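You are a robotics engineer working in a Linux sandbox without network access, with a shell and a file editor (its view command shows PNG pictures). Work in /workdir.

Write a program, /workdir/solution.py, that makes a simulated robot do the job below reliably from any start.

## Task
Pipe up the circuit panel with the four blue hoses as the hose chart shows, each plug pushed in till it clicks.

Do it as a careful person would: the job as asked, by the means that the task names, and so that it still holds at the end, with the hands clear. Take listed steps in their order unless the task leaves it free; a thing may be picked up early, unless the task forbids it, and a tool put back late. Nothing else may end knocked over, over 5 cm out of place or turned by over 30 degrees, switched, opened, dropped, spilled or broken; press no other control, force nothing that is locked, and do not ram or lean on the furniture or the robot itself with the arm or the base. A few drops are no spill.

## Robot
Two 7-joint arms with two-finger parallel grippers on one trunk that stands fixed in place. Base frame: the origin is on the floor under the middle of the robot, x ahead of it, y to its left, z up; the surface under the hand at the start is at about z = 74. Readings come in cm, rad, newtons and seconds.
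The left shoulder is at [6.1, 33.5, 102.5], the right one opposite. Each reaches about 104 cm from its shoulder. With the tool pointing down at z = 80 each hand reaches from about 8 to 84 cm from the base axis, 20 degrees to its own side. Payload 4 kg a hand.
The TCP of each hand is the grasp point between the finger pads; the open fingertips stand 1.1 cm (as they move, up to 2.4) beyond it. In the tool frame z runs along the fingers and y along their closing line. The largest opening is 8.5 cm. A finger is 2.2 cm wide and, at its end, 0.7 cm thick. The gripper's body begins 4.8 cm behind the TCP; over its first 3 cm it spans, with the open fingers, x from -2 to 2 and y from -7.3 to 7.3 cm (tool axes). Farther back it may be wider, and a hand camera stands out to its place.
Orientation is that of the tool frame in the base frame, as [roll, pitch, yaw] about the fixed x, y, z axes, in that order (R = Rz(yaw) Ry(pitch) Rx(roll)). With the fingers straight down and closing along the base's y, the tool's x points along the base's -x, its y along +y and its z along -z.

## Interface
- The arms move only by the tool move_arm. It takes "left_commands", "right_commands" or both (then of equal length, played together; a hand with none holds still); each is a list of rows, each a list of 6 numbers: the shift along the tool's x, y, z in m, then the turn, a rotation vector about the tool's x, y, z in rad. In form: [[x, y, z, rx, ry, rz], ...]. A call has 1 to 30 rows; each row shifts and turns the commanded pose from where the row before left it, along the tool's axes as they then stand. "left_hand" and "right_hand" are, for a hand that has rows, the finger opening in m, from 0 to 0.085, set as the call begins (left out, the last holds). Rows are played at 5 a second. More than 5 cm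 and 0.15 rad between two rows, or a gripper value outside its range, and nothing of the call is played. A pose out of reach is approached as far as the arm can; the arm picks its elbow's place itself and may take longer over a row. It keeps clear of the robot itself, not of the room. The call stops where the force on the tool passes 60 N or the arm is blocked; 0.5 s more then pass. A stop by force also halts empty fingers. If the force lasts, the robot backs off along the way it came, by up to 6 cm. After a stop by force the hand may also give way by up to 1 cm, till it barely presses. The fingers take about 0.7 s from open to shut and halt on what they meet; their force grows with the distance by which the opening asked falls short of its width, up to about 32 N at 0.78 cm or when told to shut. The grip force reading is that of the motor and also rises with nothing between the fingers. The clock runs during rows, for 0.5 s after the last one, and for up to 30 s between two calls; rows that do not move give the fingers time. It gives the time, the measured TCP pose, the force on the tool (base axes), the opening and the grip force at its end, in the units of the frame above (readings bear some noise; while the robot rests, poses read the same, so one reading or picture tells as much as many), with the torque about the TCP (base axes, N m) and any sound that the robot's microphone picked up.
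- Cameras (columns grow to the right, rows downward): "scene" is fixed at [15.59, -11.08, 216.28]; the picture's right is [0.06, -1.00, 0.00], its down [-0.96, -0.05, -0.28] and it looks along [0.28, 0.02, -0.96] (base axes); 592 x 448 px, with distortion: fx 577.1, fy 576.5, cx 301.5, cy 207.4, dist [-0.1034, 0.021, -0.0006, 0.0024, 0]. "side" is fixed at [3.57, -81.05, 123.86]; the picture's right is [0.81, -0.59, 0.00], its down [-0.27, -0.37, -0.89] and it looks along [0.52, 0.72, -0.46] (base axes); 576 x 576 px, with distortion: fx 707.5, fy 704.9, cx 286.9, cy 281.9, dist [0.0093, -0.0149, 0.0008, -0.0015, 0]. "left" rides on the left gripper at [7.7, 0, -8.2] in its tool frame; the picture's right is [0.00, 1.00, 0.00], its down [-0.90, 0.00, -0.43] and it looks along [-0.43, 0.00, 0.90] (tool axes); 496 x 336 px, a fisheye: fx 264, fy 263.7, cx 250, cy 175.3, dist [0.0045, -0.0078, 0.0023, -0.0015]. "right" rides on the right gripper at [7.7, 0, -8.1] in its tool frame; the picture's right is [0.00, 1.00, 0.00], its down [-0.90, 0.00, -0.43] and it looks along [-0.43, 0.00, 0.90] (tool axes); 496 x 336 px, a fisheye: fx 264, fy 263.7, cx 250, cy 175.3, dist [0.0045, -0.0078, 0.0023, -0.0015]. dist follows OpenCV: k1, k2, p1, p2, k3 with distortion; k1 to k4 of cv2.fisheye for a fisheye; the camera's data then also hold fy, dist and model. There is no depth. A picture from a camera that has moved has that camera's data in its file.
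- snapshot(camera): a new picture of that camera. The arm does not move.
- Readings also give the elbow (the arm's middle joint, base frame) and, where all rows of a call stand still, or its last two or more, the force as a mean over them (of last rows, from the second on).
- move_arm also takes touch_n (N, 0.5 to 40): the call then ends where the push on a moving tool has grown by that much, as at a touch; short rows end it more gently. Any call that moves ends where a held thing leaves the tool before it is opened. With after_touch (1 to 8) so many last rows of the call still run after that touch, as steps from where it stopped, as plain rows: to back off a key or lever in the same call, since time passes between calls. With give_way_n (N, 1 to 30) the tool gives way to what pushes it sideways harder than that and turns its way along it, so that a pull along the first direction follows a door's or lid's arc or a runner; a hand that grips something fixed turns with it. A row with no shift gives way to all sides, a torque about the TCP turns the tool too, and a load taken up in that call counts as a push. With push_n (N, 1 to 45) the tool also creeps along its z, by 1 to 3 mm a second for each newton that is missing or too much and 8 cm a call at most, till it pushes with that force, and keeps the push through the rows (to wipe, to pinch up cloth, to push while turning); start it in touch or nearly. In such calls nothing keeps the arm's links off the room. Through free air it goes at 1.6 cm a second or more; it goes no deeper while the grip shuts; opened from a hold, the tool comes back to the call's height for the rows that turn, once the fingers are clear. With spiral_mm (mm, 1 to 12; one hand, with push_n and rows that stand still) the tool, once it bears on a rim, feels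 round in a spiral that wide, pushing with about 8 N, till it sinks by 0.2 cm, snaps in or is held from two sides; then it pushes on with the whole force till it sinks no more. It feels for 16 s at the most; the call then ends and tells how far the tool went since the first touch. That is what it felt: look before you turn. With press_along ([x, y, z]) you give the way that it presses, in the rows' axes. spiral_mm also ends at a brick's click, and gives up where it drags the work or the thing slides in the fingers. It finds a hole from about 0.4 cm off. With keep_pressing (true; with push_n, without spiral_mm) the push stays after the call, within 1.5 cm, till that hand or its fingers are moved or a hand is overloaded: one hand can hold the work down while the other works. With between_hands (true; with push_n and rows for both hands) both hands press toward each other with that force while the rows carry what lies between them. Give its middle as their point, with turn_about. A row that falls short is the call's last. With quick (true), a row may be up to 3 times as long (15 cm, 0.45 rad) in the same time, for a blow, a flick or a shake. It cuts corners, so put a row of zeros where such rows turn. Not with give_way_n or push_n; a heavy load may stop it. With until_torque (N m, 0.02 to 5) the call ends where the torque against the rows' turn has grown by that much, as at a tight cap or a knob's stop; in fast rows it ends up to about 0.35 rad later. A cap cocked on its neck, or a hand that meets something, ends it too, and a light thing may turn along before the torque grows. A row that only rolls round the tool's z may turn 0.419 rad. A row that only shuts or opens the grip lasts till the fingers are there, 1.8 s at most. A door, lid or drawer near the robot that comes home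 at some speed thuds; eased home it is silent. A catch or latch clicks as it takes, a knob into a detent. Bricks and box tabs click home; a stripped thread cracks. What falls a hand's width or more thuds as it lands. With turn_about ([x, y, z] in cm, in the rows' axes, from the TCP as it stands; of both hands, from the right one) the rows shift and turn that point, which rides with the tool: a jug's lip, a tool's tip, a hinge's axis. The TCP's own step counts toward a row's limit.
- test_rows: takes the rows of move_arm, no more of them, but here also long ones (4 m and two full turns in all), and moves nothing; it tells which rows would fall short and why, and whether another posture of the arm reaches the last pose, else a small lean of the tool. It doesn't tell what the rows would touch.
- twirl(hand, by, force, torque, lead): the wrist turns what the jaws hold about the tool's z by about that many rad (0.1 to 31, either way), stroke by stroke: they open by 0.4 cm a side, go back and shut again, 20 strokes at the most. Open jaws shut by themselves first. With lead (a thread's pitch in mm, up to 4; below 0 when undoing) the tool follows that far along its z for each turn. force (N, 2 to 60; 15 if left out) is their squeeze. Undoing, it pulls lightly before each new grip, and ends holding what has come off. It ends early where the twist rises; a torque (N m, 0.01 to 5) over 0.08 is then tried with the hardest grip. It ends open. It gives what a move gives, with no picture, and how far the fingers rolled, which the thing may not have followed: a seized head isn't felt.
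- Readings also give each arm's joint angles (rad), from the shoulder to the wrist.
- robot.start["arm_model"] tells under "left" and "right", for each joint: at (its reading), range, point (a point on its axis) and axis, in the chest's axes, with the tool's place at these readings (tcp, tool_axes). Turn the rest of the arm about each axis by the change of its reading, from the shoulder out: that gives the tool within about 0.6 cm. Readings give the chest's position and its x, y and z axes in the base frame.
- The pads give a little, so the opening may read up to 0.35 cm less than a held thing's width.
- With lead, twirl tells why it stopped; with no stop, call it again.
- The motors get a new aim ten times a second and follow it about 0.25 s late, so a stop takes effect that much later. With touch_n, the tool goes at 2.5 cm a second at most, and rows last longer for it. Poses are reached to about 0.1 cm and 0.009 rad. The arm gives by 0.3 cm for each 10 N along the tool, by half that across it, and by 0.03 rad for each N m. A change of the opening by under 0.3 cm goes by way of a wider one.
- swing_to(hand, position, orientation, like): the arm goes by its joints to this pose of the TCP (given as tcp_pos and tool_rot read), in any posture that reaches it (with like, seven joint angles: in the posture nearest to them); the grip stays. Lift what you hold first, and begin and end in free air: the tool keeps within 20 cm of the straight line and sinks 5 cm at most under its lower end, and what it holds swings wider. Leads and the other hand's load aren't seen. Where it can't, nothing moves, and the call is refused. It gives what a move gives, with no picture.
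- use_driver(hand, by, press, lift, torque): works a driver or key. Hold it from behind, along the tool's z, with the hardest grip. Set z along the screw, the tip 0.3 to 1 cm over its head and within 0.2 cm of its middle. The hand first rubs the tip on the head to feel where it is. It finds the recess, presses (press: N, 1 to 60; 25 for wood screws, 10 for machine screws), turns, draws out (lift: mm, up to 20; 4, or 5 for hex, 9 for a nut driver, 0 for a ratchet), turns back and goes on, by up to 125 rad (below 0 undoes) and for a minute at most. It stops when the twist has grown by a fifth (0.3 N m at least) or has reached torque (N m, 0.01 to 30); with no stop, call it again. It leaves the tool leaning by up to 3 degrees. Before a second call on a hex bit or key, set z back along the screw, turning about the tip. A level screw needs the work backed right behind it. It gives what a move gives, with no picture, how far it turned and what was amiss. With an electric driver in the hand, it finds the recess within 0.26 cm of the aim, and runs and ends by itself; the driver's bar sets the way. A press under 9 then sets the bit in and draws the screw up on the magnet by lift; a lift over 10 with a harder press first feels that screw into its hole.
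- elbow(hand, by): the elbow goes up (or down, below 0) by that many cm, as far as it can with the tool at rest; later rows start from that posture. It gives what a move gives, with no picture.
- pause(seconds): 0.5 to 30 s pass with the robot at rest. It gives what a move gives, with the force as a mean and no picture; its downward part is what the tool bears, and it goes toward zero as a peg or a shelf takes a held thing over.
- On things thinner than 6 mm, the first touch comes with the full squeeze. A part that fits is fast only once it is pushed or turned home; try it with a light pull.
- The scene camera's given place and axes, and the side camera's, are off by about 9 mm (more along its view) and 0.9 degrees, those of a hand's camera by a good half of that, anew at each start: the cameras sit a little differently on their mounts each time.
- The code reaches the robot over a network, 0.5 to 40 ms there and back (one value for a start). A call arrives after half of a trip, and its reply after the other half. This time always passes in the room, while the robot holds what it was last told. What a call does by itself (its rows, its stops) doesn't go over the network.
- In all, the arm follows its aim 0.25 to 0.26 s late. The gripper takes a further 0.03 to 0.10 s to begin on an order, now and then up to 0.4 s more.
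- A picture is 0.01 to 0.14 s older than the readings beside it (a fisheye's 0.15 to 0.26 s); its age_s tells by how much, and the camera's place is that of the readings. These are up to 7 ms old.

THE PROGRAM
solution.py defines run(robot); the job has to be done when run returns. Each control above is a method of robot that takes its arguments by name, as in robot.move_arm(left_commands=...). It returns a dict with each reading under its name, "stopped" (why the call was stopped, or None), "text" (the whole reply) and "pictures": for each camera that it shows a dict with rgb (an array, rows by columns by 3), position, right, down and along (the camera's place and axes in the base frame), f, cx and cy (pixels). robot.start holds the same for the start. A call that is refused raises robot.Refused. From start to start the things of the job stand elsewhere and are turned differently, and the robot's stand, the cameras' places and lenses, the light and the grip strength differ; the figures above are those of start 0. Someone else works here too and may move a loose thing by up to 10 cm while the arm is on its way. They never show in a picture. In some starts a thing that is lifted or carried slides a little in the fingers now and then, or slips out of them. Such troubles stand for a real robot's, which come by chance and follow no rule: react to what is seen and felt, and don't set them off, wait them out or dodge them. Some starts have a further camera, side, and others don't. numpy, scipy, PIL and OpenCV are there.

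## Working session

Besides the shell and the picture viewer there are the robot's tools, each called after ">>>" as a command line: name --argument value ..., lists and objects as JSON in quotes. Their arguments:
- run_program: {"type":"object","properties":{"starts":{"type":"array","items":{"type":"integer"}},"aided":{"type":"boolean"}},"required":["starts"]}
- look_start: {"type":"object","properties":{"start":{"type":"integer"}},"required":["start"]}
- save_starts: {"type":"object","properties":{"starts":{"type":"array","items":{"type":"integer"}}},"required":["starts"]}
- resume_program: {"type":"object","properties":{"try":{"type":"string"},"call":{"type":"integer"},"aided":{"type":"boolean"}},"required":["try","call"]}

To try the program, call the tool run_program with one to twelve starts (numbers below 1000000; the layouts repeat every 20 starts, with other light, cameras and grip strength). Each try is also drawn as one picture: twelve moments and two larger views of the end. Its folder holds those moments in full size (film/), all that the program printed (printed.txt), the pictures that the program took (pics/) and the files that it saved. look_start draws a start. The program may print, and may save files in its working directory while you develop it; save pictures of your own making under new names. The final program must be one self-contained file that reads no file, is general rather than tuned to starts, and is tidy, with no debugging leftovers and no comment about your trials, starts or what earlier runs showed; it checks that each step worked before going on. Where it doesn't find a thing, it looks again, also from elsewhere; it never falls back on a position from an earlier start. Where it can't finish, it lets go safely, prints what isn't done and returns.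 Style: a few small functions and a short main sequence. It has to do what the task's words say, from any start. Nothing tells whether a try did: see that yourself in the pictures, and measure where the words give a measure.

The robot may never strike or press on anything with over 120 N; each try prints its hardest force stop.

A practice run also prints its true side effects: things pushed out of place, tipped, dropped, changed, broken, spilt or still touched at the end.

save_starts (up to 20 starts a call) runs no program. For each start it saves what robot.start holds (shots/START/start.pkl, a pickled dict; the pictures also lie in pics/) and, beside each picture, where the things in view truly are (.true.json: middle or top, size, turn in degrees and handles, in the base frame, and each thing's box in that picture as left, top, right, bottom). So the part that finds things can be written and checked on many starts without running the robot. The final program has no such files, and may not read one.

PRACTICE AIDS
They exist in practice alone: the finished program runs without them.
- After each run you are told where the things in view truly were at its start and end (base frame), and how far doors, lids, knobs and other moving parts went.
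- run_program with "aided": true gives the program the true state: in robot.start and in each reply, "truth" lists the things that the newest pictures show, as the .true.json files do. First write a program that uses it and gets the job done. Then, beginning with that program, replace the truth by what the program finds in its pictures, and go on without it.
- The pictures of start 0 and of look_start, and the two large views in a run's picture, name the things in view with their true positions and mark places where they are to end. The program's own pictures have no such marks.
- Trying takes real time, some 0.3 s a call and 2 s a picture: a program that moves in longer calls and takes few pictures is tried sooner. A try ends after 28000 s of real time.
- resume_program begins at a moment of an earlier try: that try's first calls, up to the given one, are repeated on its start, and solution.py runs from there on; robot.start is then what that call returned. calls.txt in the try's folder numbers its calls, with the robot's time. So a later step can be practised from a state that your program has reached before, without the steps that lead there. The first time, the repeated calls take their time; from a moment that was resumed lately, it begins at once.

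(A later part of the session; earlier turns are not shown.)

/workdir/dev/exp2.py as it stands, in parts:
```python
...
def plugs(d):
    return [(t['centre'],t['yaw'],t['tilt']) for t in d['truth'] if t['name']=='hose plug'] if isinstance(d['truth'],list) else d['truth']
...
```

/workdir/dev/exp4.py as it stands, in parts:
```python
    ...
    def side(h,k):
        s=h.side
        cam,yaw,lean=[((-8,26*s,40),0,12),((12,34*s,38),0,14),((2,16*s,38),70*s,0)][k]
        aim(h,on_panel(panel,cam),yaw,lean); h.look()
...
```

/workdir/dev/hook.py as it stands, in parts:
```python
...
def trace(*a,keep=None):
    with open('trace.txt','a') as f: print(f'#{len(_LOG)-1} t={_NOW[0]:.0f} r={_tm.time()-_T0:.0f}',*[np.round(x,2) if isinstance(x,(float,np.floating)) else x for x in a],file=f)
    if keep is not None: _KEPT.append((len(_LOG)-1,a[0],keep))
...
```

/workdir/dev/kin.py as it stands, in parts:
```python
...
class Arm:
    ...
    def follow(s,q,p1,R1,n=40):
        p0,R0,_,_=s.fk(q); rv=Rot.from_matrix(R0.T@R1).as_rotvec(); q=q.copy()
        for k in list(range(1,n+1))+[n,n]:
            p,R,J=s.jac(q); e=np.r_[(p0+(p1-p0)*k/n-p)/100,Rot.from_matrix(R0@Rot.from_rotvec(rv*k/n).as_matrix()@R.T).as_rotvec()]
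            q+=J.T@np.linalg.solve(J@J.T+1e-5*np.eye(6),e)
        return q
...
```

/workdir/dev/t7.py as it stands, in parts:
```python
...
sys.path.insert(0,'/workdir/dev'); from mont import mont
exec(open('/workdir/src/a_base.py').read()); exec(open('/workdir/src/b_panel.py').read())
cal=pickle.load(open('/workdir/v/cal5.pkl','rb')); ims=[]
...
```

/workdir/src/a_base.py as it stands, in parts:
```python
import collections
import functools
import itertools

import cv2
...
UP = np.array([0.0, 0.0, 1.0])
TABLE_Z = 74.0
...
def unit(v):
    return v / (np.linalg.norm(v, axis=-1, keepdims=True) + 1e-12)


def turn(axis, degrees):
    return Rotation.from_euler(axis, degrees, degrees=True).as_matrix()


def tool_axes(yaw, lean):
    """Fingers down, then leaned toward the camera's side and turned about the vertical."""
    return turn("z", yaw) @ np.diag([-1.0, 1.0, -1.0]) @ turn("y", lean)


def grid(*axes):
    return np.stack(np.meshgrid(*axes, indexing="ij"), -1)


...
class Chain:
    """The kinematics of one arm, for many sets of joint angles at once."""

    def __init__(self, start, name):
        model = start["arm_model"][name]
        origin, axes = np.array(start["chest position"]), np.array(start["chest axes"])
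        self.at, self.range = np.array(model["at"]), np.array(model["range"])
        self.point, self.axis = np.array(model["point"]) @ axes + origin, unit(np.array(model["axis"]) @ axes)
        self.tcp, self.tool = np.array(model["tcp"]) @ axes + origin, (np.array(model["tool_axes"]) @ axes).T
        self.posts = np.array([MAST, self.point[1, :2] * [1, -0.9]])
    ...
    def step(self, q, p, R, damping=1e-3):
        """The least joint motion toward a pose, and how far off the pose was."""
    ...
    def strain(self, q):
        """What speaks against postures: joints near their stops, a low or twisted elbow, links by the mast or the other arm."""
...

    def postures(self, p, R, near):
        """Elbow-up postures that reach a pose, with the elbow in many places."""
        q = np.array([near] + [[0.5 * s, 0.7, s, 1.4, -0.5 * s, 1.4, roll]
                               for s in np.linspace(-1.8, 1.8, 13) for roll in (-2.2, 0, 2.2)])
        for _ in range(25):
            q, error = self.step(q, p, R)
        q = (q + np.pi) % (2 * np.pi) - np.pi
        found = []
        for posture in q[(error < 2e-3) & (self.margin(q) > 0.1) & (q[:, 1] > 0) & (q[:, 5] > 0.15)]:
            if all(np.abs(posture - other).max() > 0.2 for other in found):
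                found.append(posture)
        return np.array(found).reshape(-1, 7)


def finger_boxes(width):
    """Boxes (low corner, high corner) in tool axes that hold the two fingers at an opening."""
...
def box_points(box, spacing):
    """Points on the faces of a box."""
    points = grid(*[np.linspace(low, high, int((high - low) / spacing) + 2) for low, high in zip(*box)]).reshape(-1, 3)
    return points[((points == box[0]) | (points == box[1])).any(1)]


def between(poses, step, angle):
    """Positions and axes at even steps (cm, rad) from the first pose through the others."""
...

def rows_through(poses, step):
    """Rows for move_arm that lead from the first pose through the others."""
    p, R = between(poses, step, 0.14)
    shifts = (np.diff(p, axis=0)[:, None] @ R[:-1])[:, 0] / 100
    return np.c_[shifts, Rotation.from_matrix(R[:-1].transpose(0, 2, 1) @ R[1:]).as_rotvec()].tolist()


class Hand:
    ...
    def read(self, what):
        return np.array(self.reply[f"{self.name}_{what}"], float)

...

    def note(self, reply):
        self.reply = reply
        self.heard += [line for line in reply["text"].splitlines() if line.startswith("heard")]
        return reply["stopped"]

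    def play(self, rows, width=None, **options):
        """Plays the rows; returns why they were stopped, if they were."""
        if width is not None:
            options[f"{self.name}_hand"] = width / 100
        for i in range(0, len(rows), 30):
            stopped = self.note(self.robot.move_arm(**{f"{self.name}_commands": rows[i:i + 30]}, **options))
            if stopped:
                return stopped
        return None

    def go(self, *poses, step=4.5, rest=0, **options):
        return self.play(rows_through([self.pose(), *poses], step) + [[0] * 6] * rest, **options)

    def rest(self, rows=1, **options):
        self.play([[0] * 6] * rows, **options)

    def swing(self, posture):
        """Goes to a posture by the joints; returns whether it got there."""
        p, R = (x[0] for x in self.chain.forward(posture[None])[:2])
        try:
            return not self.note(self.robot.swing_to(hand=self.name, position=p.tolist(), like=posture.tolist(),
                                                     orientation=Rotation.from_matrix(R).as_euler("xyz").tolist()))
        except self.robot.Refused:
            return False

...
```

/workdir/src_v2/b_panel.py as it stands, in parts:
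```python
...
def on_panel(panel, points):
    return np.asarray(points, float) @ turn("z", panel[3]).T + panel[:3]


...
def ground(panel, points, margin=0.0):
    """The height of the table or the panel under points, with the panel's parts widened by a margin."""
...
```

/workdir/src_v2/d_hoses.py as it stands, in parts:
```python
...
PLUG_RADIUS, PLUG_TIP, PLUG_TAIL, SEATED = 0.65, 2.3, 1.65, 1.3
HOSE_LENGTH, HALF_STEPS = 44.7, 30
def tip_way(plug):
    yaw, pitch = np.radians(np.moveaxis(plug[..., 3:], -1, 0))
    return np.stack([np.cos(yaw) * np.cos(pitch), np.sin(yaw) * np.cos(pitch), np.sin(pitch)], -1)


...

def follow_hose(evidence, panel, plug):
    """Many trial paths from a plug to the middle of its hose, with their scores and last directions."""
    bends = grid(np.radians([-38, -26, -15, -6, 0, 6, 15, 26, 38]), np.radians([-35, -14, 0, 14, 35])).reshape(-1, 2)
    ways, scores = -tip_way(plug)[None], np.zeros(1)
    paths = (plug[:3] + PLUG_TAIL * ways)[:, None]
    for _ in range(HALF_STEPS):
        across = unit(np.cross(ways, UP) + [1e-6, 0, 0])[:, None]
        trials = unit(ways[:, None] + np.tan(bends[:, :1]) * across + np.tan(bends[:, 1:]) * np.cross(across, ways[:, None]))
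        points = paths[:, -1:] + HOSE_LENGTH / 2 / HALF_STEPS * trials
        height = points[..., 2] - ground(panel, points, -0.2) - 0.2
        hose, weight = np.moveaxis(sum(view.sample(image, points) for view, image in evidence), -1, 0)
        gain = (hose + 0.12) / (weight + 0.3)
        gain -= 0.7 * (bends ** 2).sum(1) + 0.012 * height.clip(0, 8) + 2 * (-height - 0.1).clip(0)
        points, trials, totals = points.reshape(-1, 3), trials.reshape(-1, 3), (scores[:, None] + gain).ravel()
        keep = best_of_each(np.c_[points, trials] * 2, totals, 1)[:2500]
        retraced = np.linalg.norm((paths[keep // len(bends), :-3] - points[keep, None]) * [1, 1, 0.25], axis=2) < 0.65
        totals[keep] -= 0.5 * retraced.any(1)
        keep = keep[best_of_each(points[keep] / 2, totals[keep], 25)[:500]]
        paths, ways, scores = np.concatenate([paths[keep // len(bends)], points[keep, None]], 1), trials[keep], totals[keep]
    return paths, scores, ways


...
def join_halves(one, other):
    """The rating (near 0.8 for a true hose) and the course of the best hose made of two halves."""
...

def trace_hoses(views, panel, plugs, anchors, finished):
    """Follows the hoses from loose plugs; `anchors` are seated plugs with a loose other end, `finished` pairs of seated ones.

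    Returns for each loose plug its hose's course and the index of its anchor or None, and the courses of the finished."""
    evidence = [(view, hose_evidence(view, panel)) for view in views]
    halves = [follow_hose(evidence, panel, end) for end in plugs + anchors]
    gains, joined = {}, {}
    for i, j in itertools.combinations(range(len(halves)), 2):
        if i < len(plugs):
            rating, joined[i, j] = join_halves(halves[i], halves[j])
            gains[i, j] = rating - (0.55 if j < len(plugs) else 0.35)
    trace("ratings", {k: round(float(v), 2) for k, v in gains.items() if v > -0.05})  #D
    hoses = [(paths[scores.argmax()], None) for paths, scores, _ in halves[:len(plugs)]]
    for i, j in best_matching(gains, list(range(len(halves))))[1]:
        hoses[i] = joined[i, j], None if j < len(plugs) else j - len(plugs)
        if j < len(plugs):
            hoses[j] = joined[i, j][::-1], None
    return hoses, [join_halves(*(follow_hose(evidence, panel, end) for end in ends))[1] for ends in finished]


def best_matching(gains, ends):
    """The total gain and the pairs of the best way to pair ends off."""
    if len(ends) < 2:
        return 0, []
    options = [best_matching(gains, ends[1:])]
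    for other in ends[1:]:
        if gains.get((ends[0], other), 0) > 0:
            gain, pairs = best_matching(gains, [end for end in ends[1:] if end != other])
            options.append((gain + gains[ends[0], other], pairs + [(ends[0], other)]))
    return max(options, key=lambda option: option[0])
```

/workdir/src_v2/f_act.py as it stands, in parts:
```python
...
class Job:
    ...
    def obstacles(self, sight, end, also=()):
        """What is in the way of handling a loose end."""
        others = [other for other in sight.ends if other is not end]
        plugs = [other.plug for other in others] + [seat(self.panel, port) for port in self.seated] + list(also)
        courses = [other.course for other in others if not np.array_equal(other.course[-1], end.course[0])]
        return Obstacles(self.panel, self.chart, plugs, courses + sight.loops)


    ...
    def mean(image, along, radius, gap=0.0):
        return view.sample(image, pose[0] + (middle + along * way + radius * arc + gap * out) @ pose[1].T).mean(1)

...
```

View /workdir/v/m.png

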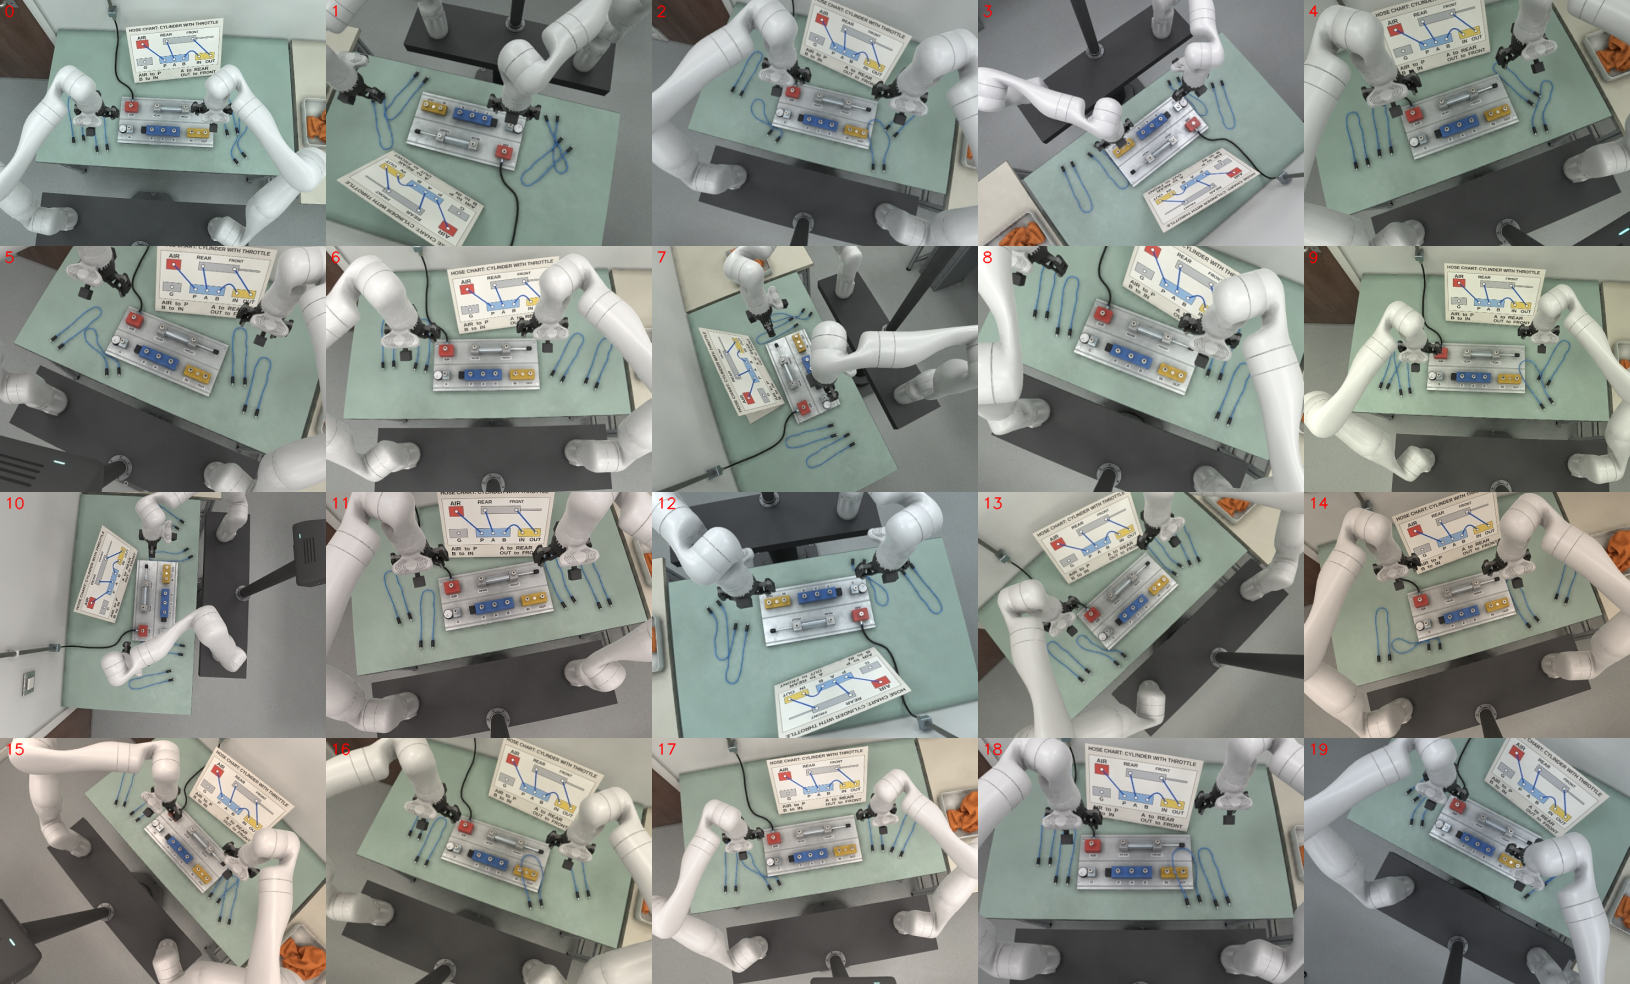

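```bash
cd /workdir && python - <<'EOF'
s=open('src/a_base.py').read()
s=s.replace("import functools\n","import functools\nimport heapq\n")
s=s.replace('''def grid(*axes):''','''def heading(degrees):
    return np.array([np.cos(np.radians(degrees)), np.sin(np.radians(degrees))])


def bearing(v):
    return np.degrees(np.arctan2(v[1], v[0]))


def wrapped(degrees):
    return (degrees + 180) % 360 - 180


def grid(*axes):''')
s=s.replace('''def rows_through(poses, step):
    """Rows for move_arm that lead from the first pose through the others."""
    p, R = between(poses, step, 0.14)''','''def rows_through(poses, step, angle):
    """Rows for move_arm that lead from the first pose through the others."""
    p, R = between(poses, step, angle)''')
old=s[s.index('    def note(self, reply):'):s.index('    def swing(self, posture):')]
new='''    def note(self, reply):
        """Keeps a reply; returns whether the motion ran to its end."""
        self.reply = reply
        self.heard += [line for line in reply["text"].splitlines() if line.startswith("heard")]
        return not reply["stopped"] and "out of reach" not in reply["text"]

    def play(self, rows, width=None, **options):
        if width is not None:
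            options[f"{self.name}_hand"] = width / 100
        return all(self.note(self.robot.move_arm(**{f"{self.name}_commands": rows[i:i + 30]}, **options))
                   for i in range(0, len(rows), 30))

    def go(self, *poses, step=3, rest=0, **options):
        return self.play(rows_through([self.pose(), *poses], step, 0.14) + [[0] * 6] * rest, **options)

    def rest(self, rows=1, **options):
        self.play([[0] * 6] * rows, **options)

    def can_go(self, poses):
        rows = rows_through([self.pose(), *poses], 100, 3)
        return "every row is in reach" in self.robot.test_rows(**{f"{self.name}_commands": rows})["text"]

'''
s=s.replace(old,new)
s=s.replace('''            return not self.note(self.robot.swing_to(hand=self.name, position=p.tolist(), like=posture.tolist(),
                                                     orientation=''','''            return self.note(self.robot.swing_to(hand=self.name, position=p.tolist(), like=posture.tolist(),
                                                 orientation=''')
s=s.replace('''    def postures(self, p, R, near):''','''    def swing_cost(self, start, postures):
        """The worst strain on the way to each of these postures, and a little for the length of the way."""
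        strains = self.strain(np.linspace(start, postures, 5)[2:].reshape(-1, 7)).reshape(3, -1)
        return strains.max(0) + 0.08 * np.abs(postures - start).max(1)

    def postures(self, p, R, near):''')
open('src/a_base.py','w').write(s)

s=open('src/d_hoses.py').read()
s=s.replace('''def follow_hose(evidence, panel, plug):
    """Many trial paths from a plug to the middle of its hose, with their scores and last directions."""''','''def follow_hose(evidence, panel, plug, steps=HALF_STEPS):
    """Many trial paths from a plug to the middle of its hose or farther, with their scores and last directions."""''')
s=s.replace("    for _ in range(HALF_STEPS):\n","    for _ in range(steps):\n")
old=s[s.index('def trace_hoses('):s.index('def best_matching(')]
new='''def pair_off(evidence, panel, plugs, anchors, expected):
    """Which plugs share a hose: for the index of each plug, the index of the other one and the course to it.

    `anchors` are seated plugs, counted after the loose ones; their other ends are likely near the `expected` place."""
    halves = [follow_hose(evidence, panel, end) for end in plugs + anchors]
    gains, courses = {}, {}
    for i, j in itertools.combinations(range(len(halves)), 2):
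        if i < len(plugs):
            rating, courses[i, j] = join_halves(halves[i], halves[j])
            nearness = np.exp(-np.sum((plugs[i][:2] - expected) ** 2) / 100)
            gains[i, j] = rating - 0.55 + 0.15 * nearness * (j >= len(plugs))
    trace("ratings", {k: round(float(v), 2) for k, v in gains.items() if v > -0.15})  #D
    partners = {}
    for i, j in best_matching(gains, list(range(len(halves))))[1]:
        partners[i], partners[j] = (j, courses[i, j]), (i, courses[i, j][::-1])
    return partners


def whole_course(evidence, panel, plug):
    """The likeliest course of a hose of which only one plug is known."""
    paths, scores, _ = follow_hose(evidence, panel, plug, 2 * HALF_STEPS)
    return paths[scores.argmax()]


'''
s=s.replace(old,new)
open('src/d_hoses.py','w').write(s)
EOF
cat > src/e_plan.py <<'EOF'


# ---------------------------------------------------------------- planning
# A plug is taken with the fingers slanted over its hose, so that it stands upright when they slant the other way.

BODY_BOXES = np.array([[(-2, -7, -9), (2, 7, -5)], [(-3.8, -4.3, -14), (3.8, 4.3, -7.5)], [(-4.7, -4.7, -36), (4.7, 4.7, -14)],
                       [(0, -5, -19), (9, 5, -14.5)], [(6.5, -1.6, -11.6), (10.3, 1.6, -7.6)], [(-6, -1.6, -12), (-3.8, 1.6, -9)]])
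OPENING, CELL = 2.4, 0.25
CARRY_Z, HANGING_Z, TOUCHDOWN_Z = TABLE_Z + 19, TABLE_Z + 52, TABLE_Z + 40
FINGERTIPS = np.concatenate([box_points(box, 0.4) for width in (1.3, OPENING) for box in finger_boxes(width)[[0, 4]]])
HAND_FINE, HAND_COARSE = (np.concatenate([box_points(box, spacing) for box in (*finger_boxes(OPENING)[[1, 2, 3, 5, 6, 7]], *BODY_BOXES)])
                          for spacing in (1.0, 3.0))


class Obstacles:
    """Height maps of what the hand must not touch, of a berth around that, and of the hoses."""

    def __init__(self, panel, chart, plugs, courses):
        self.panel = panel
        cells = grid(np.arange(0, 120, CELL), np.arange(-90, 90, CELL), [0])[:, :, 0]
        back, left, _ = np.moveaxis((cells - [*chart[:2], 0]) @ turn("z", chart[2]), -1, 0)
        stand = (np.abs(left) < 22) * (back < 21) * np.clip((back + 1) / np.tan(CHART_LEAN), 0, 28)
        hard = np.maximum(ground(panel, cells), panel[2] + np.maximum(stand, 17 * (cells[..., 0] < 16))).astype(np.float32)
        self.hoses = np.zeros_like(hard)
        for plug in plugs:
            self.raise_to(hard, plug[:3] + np.linspace(-PLUG_TAIL, 1.3, 12)[:, None] * tip_way(plug), PLUG_RADIUS)
        for course in courses:
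            self.raise_to(self.hoses, np.linspace(course[:-1], course[1:], 4).reshape(-1, 3), 0.3)
        self.hard, self.berth = cv2.dilate(hard, np.ones((3, 3))), cv2.dilate(hard, np.ones((13, 13))) + 1

    @staticmethod
    def raise_to(heights, points, radius):
        for x, y, z in points[np.argsort(points[:, 2])]:
            spot = np.zeros((9, 9), np.float32)
            cv2.circle(spot, (4, 4), round(radius / CELL - 0.2), z + radius, -1)
            window = heights[max(round(x / CELL) - 4, 0):, max(round((y + 90) / CELL) - 4, 0):][:9, :9]
            np.maximum(window, spot[:len(window), :window.shape[1]], out=window)

    @staticmethod
    def depth(heights, points):
        """How far each point lies under a height map."""
        i, j = (np.clip(np.rint((points[..., k] + 90 * k) / CELL).astype(int), 0, heights.shape[k] - 1) for k in (0, 1))
        return heights[i, j] - points[..., 2]

    def cost(self, grip, plug):
        """What speaks against the hand holding a plug at this place; the fingertips may come up to a port under it."""
        p, R = grip.pose(plug)
        tips, body = p + FINGERTIPS @ R.T, p + HAND_FINE @ R.T
        if plug[4] == -90:
            tips = tips[np.abs(tips - plug[:3])[:, :2].max(1) > 1.2]
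        if self.depth(self.hard, tips).max() > 0 or self.depth(self.hard, body).max() > -0.2:
            return np.inf
        return (0.6 * np.clip(self.depth(self.berth, body).max(), 0, 2) + 0.4 * np.clip(self.depth(self.hoses, body).max() + 0.5, 0, 4)
                + (3 if plug[4] == -90 else 8) * np.clip(4 * self.depth(self.hoses, tips).max(), 0, 1))

    def clear(self, p, R):
        """Whether the hand keeps a good way off in all of these poses."""
        points = p[..., None, :] + np.concatenate([HAND_COARSE, FINGERTIPS[::40]]) @ np.swapaxes(R, -1, -2)
        return self.depth(self.berth, points).max() < 0


class Grip:
    """How a plug sits in the fingers: their slant against it, and whether the camera is on the hose's side."""

    def __init__(self, slant, flipped=True, dislike=0.0):
        self.slant, self.flip, self.dislike = slant, turn("z", 180 * flipped), dislike
        from_corner = np.array([1.05 - 2.2 * np.cos(np.radians(slant)), 0, 0.55]) @ tool_axes(0, slant)
        self.middle = self.flip @ (from_corner + [-1.1, 0, 2.36] if slant else np.array([0, 0, 1.95]))
        self.tip_way = -self.axes(180, 0)[0]

    def axes(self, yaw, pitch):
        return tool_axes(yaw - 180, self.slant + pitch) @ self.flip

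    def pose(self, plug):
        """The tool's pose with the plug at this place; standing upright, its yaw points to the hand."""
        R = self.axes(*plug[3:])
        return plug[:3] - R @ self.middle, R

    def place(self, p, R):
        """The plug's place with the tool in this pose."""
        return np.r_[p + R @ self.middle, bearing(R @ self.flip[:, 1]) + 90, np.degrees(np.arcsin(0.999 * R[2] @ self.tip_way))]


SLANTED = [Grip(38), Grip(30, dislike=0.4), Grip(22, dislike=1.0)]
UPRIGHT = [Grip(0, True), Grip(0, False)]

# A move begins in `posture`, takes `plug` unless it is held already, and follows `path` to over `goal`, if there is one.
Move = collections.namedtuple("Move", "cost hand grip plug path goal posture", defaults=[None] * 6)


def backed(pose, back, up):
    p, R = pose
    return p - back * R[:, 2] + up * UP, R


def approach_path(grip, plug):
    """A pose high over a plug, one from which the camera checks it, and the one that takes it."""
    take = grip.pose(plug)
    return [(take[0] + 22 * UP, grip.axes(plug[3], min(0, 15 - grip.slant))), backed(take, 5, 5), take]


def leaving_path(pose, back):
    return [backed(pose, back, 1), backed(pose, 1.5 * back, 12), backed(pose, 1.5 * back, 18)]


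def carry_path(grip, start, goal, anchor):
    """Poses that lift a plug and bring it over its goal, turning it so that its hose to an anchor does not wrap round it."""
    change, (before, after) = goal - start, (bearing(place[:2] - anchor[:2]) for place in (start, goal))
    change[3] = wrapped(goal[3] - after) + wrapped(after - before) - wrapped(start[3] - before)
    places = start + np.linspace(0, 1, 6)[:, None] * change
    places[:, 2] = np.r_[max(min(start[2] + 6, CARRY_Z), start[2]), np.linspace(max(start[2], CARRY_Z), CARRY_Z, 5)]
    return [grip.pose(place) for place in places]


def lifting_path(grip, plug, over):
    """Poses that lift a plug until its hose hangs free over a place."""
    return [grip.pose(plug + [0, 0, 6, 0, 0]), grip.pose(np.r_[over[:2], HANGING_Z, plug[3], -60])]


def laying_path(grip, spot, goal):
    """Poses that set the lower end of a hanging hose down beyond a spot and draw it from there to over a goal."""
    top = spot[:2] + 3 * heading(spot[3]) + 6 * heading(goal[3])
    return [grip.pose(place) for place in (np.r_[top, HANGING_Z, goal[3], -60], np.r_[top, TOUCHDOWN_Z, goal[3], -60],
                                           np.r_[goal[:2], CARRY_Z - 3, goal[3:]])]


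def all_poses(move):
    before = [] if move.plug is None else approach_path(move.grip, move.plug)
    goal = None if move.goal is None else move.grip.pose(move.goal)
    return before + move.path + ([] if goal is None else [goal, *leaving_path(goal, 6 * (move.goal[4] == -90))])


def path_costs(hand, poses, swing):
    """The postures in which a path can be begun, and for each how hard the arm finds it to follow."""
    now = hand.read("joint angles")
    q = postures = hand.chain.postures(*poses[0], now) if swing else now[None]
    costs = hand.chain.swing_cost(now, postures) if swing and len(q) else np.zeros(len(q))
    for p, R in list(zip(*between(poses, 6, 0.25)))[2:] if len(q) else []:
        for _ in range(2):
            q, error = hand.chain.step(q, p, R)
        costs = np.maximum(costs, np.where(error < 0.05, hand.chain.strain(q), np.inf))
    return zip(postures, costs + 0.05 * np.abs(postures - now).max(1))


def feasible(obstacles, moves, limit=np.inf, swing=True):
    """Yields the moves that an arm can make at less than a cost, each with a posture to begin in, the best first."""
    ticket = itertools.count()
    queue = sorted((move.cost, next(ticket), move) for move in moves)
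    while queue and queue[0][0] < limit:
        move = heapq.heappop(queue)[2]
        if move.posture is not None:
            yield move
        elif obstacles.clear(*between(all_poses(move)[:2] + move.path[1:] if move.plug is not None else move.path[not swing:], 4, 0.25)):
            for posture, cost in path_costs(move.hand, all_poses(move), swing):
                heapq.heappush(queue, (move.cost + cost, next(ticket), move._replace(cost=move.cost + cost, posture=posture)))


def by_cost(*plans):
    return heapq.merge(*plans, key=lambda move: move.cost)


def least_cost(moves, limit):
    return next((move.cost for move in moves), limit)


def seat(panel, port, yaw=0):
    """The place of a plug that is home in a port."""
    return np.r_[on_panel(panel, PORTS[port]) + SEATED * UP, yaw, -90]


def seats_and_costs(obstacles, grip, port, hose_way):
    """A port's seat turned every way; the hand should lean away from the side on which the hose is to lie."""
    goals = [seat(obstacles.panel, port, yaw) for yaw in range(0, 360, 15)]
    return [(goal, obstacles.cost(grip, goal) + 1 + heading(goal[3]) @ hose_way) for goal in goals]


def free_spots(obstacles, anchor, reaches, scatter):
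    """Places on the table, best first, where a plug is easy to take even if it ends up a little off; its hose leads to an anchor."""
    offsets = np.array([(0, 0, 0, 0, 0), (1, 0, 0, 0, 0), (0, 1, 0, 0, 0), (0, 0, 0, 6, 0)]) * scatter
    spots = []
    for way, reach, skew in grid(np.arange(0, 360, 8), reaches, [0] if scatter > 3 else [0, -40, 40]).reshape(-1, 3):
        spot = np.r_[anchor[:2] + reach * heading(way), obstacles.panel[2] + PLUG_RADIUS, way + skew, 0]
        x, y, _ = (spot[:3] - obstacles.panel[:3]) @ turn("z", obstacles.panel[3])
        if 2.5 * scatter - 17 < x < 15 and abs(y) < 52 - 2 * scatter and obstacles.cost(UPRIGHT[0], spot) < np.inf:
            costs = [min(obstacles.cost(SLANTED[0], place), obstacles.cost(SLANTED[1], place) + 0.5, 5)
                     for place in spot + np.r_[offsets, -offsets]]
            spots.append((np.mean(costs) + 0.05 * abs(reach - np.mean(reaches)) + 0.01 * abs(skew), spot))
    chosen = []
    for cost, spot in sorted(spots, key=lambda spot: spot[0]):
        if all(np.linalg.norm((spot - other) * [1, 1, 0, 0.1, 0]) > 4.5 for _, other in chosen):
            chosen.append((cost, spot))
    return chosen


def handles(panel, plug, course):
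    """Places to pick a loose end up by, on the plug and along its hose, each with its distance from the plug."""
    if plug is not None:
        yield plug, 0
    for k in range(2, 26, 2):
        way = unit(course[k - 1] - course[k + 1])
        if abs(way[2]) < 0.7:
            height = max(course[k, 2] - 0.6, ground(panel, course[k], 1.0) + 0.55)
            yield np.r_[course[k, :2], height, bearing(way), 0], PLUG_TAIL + k * HOSE_LENGTH / 2 / HALF_STEPS
EOF
```

```text
(no output)
```

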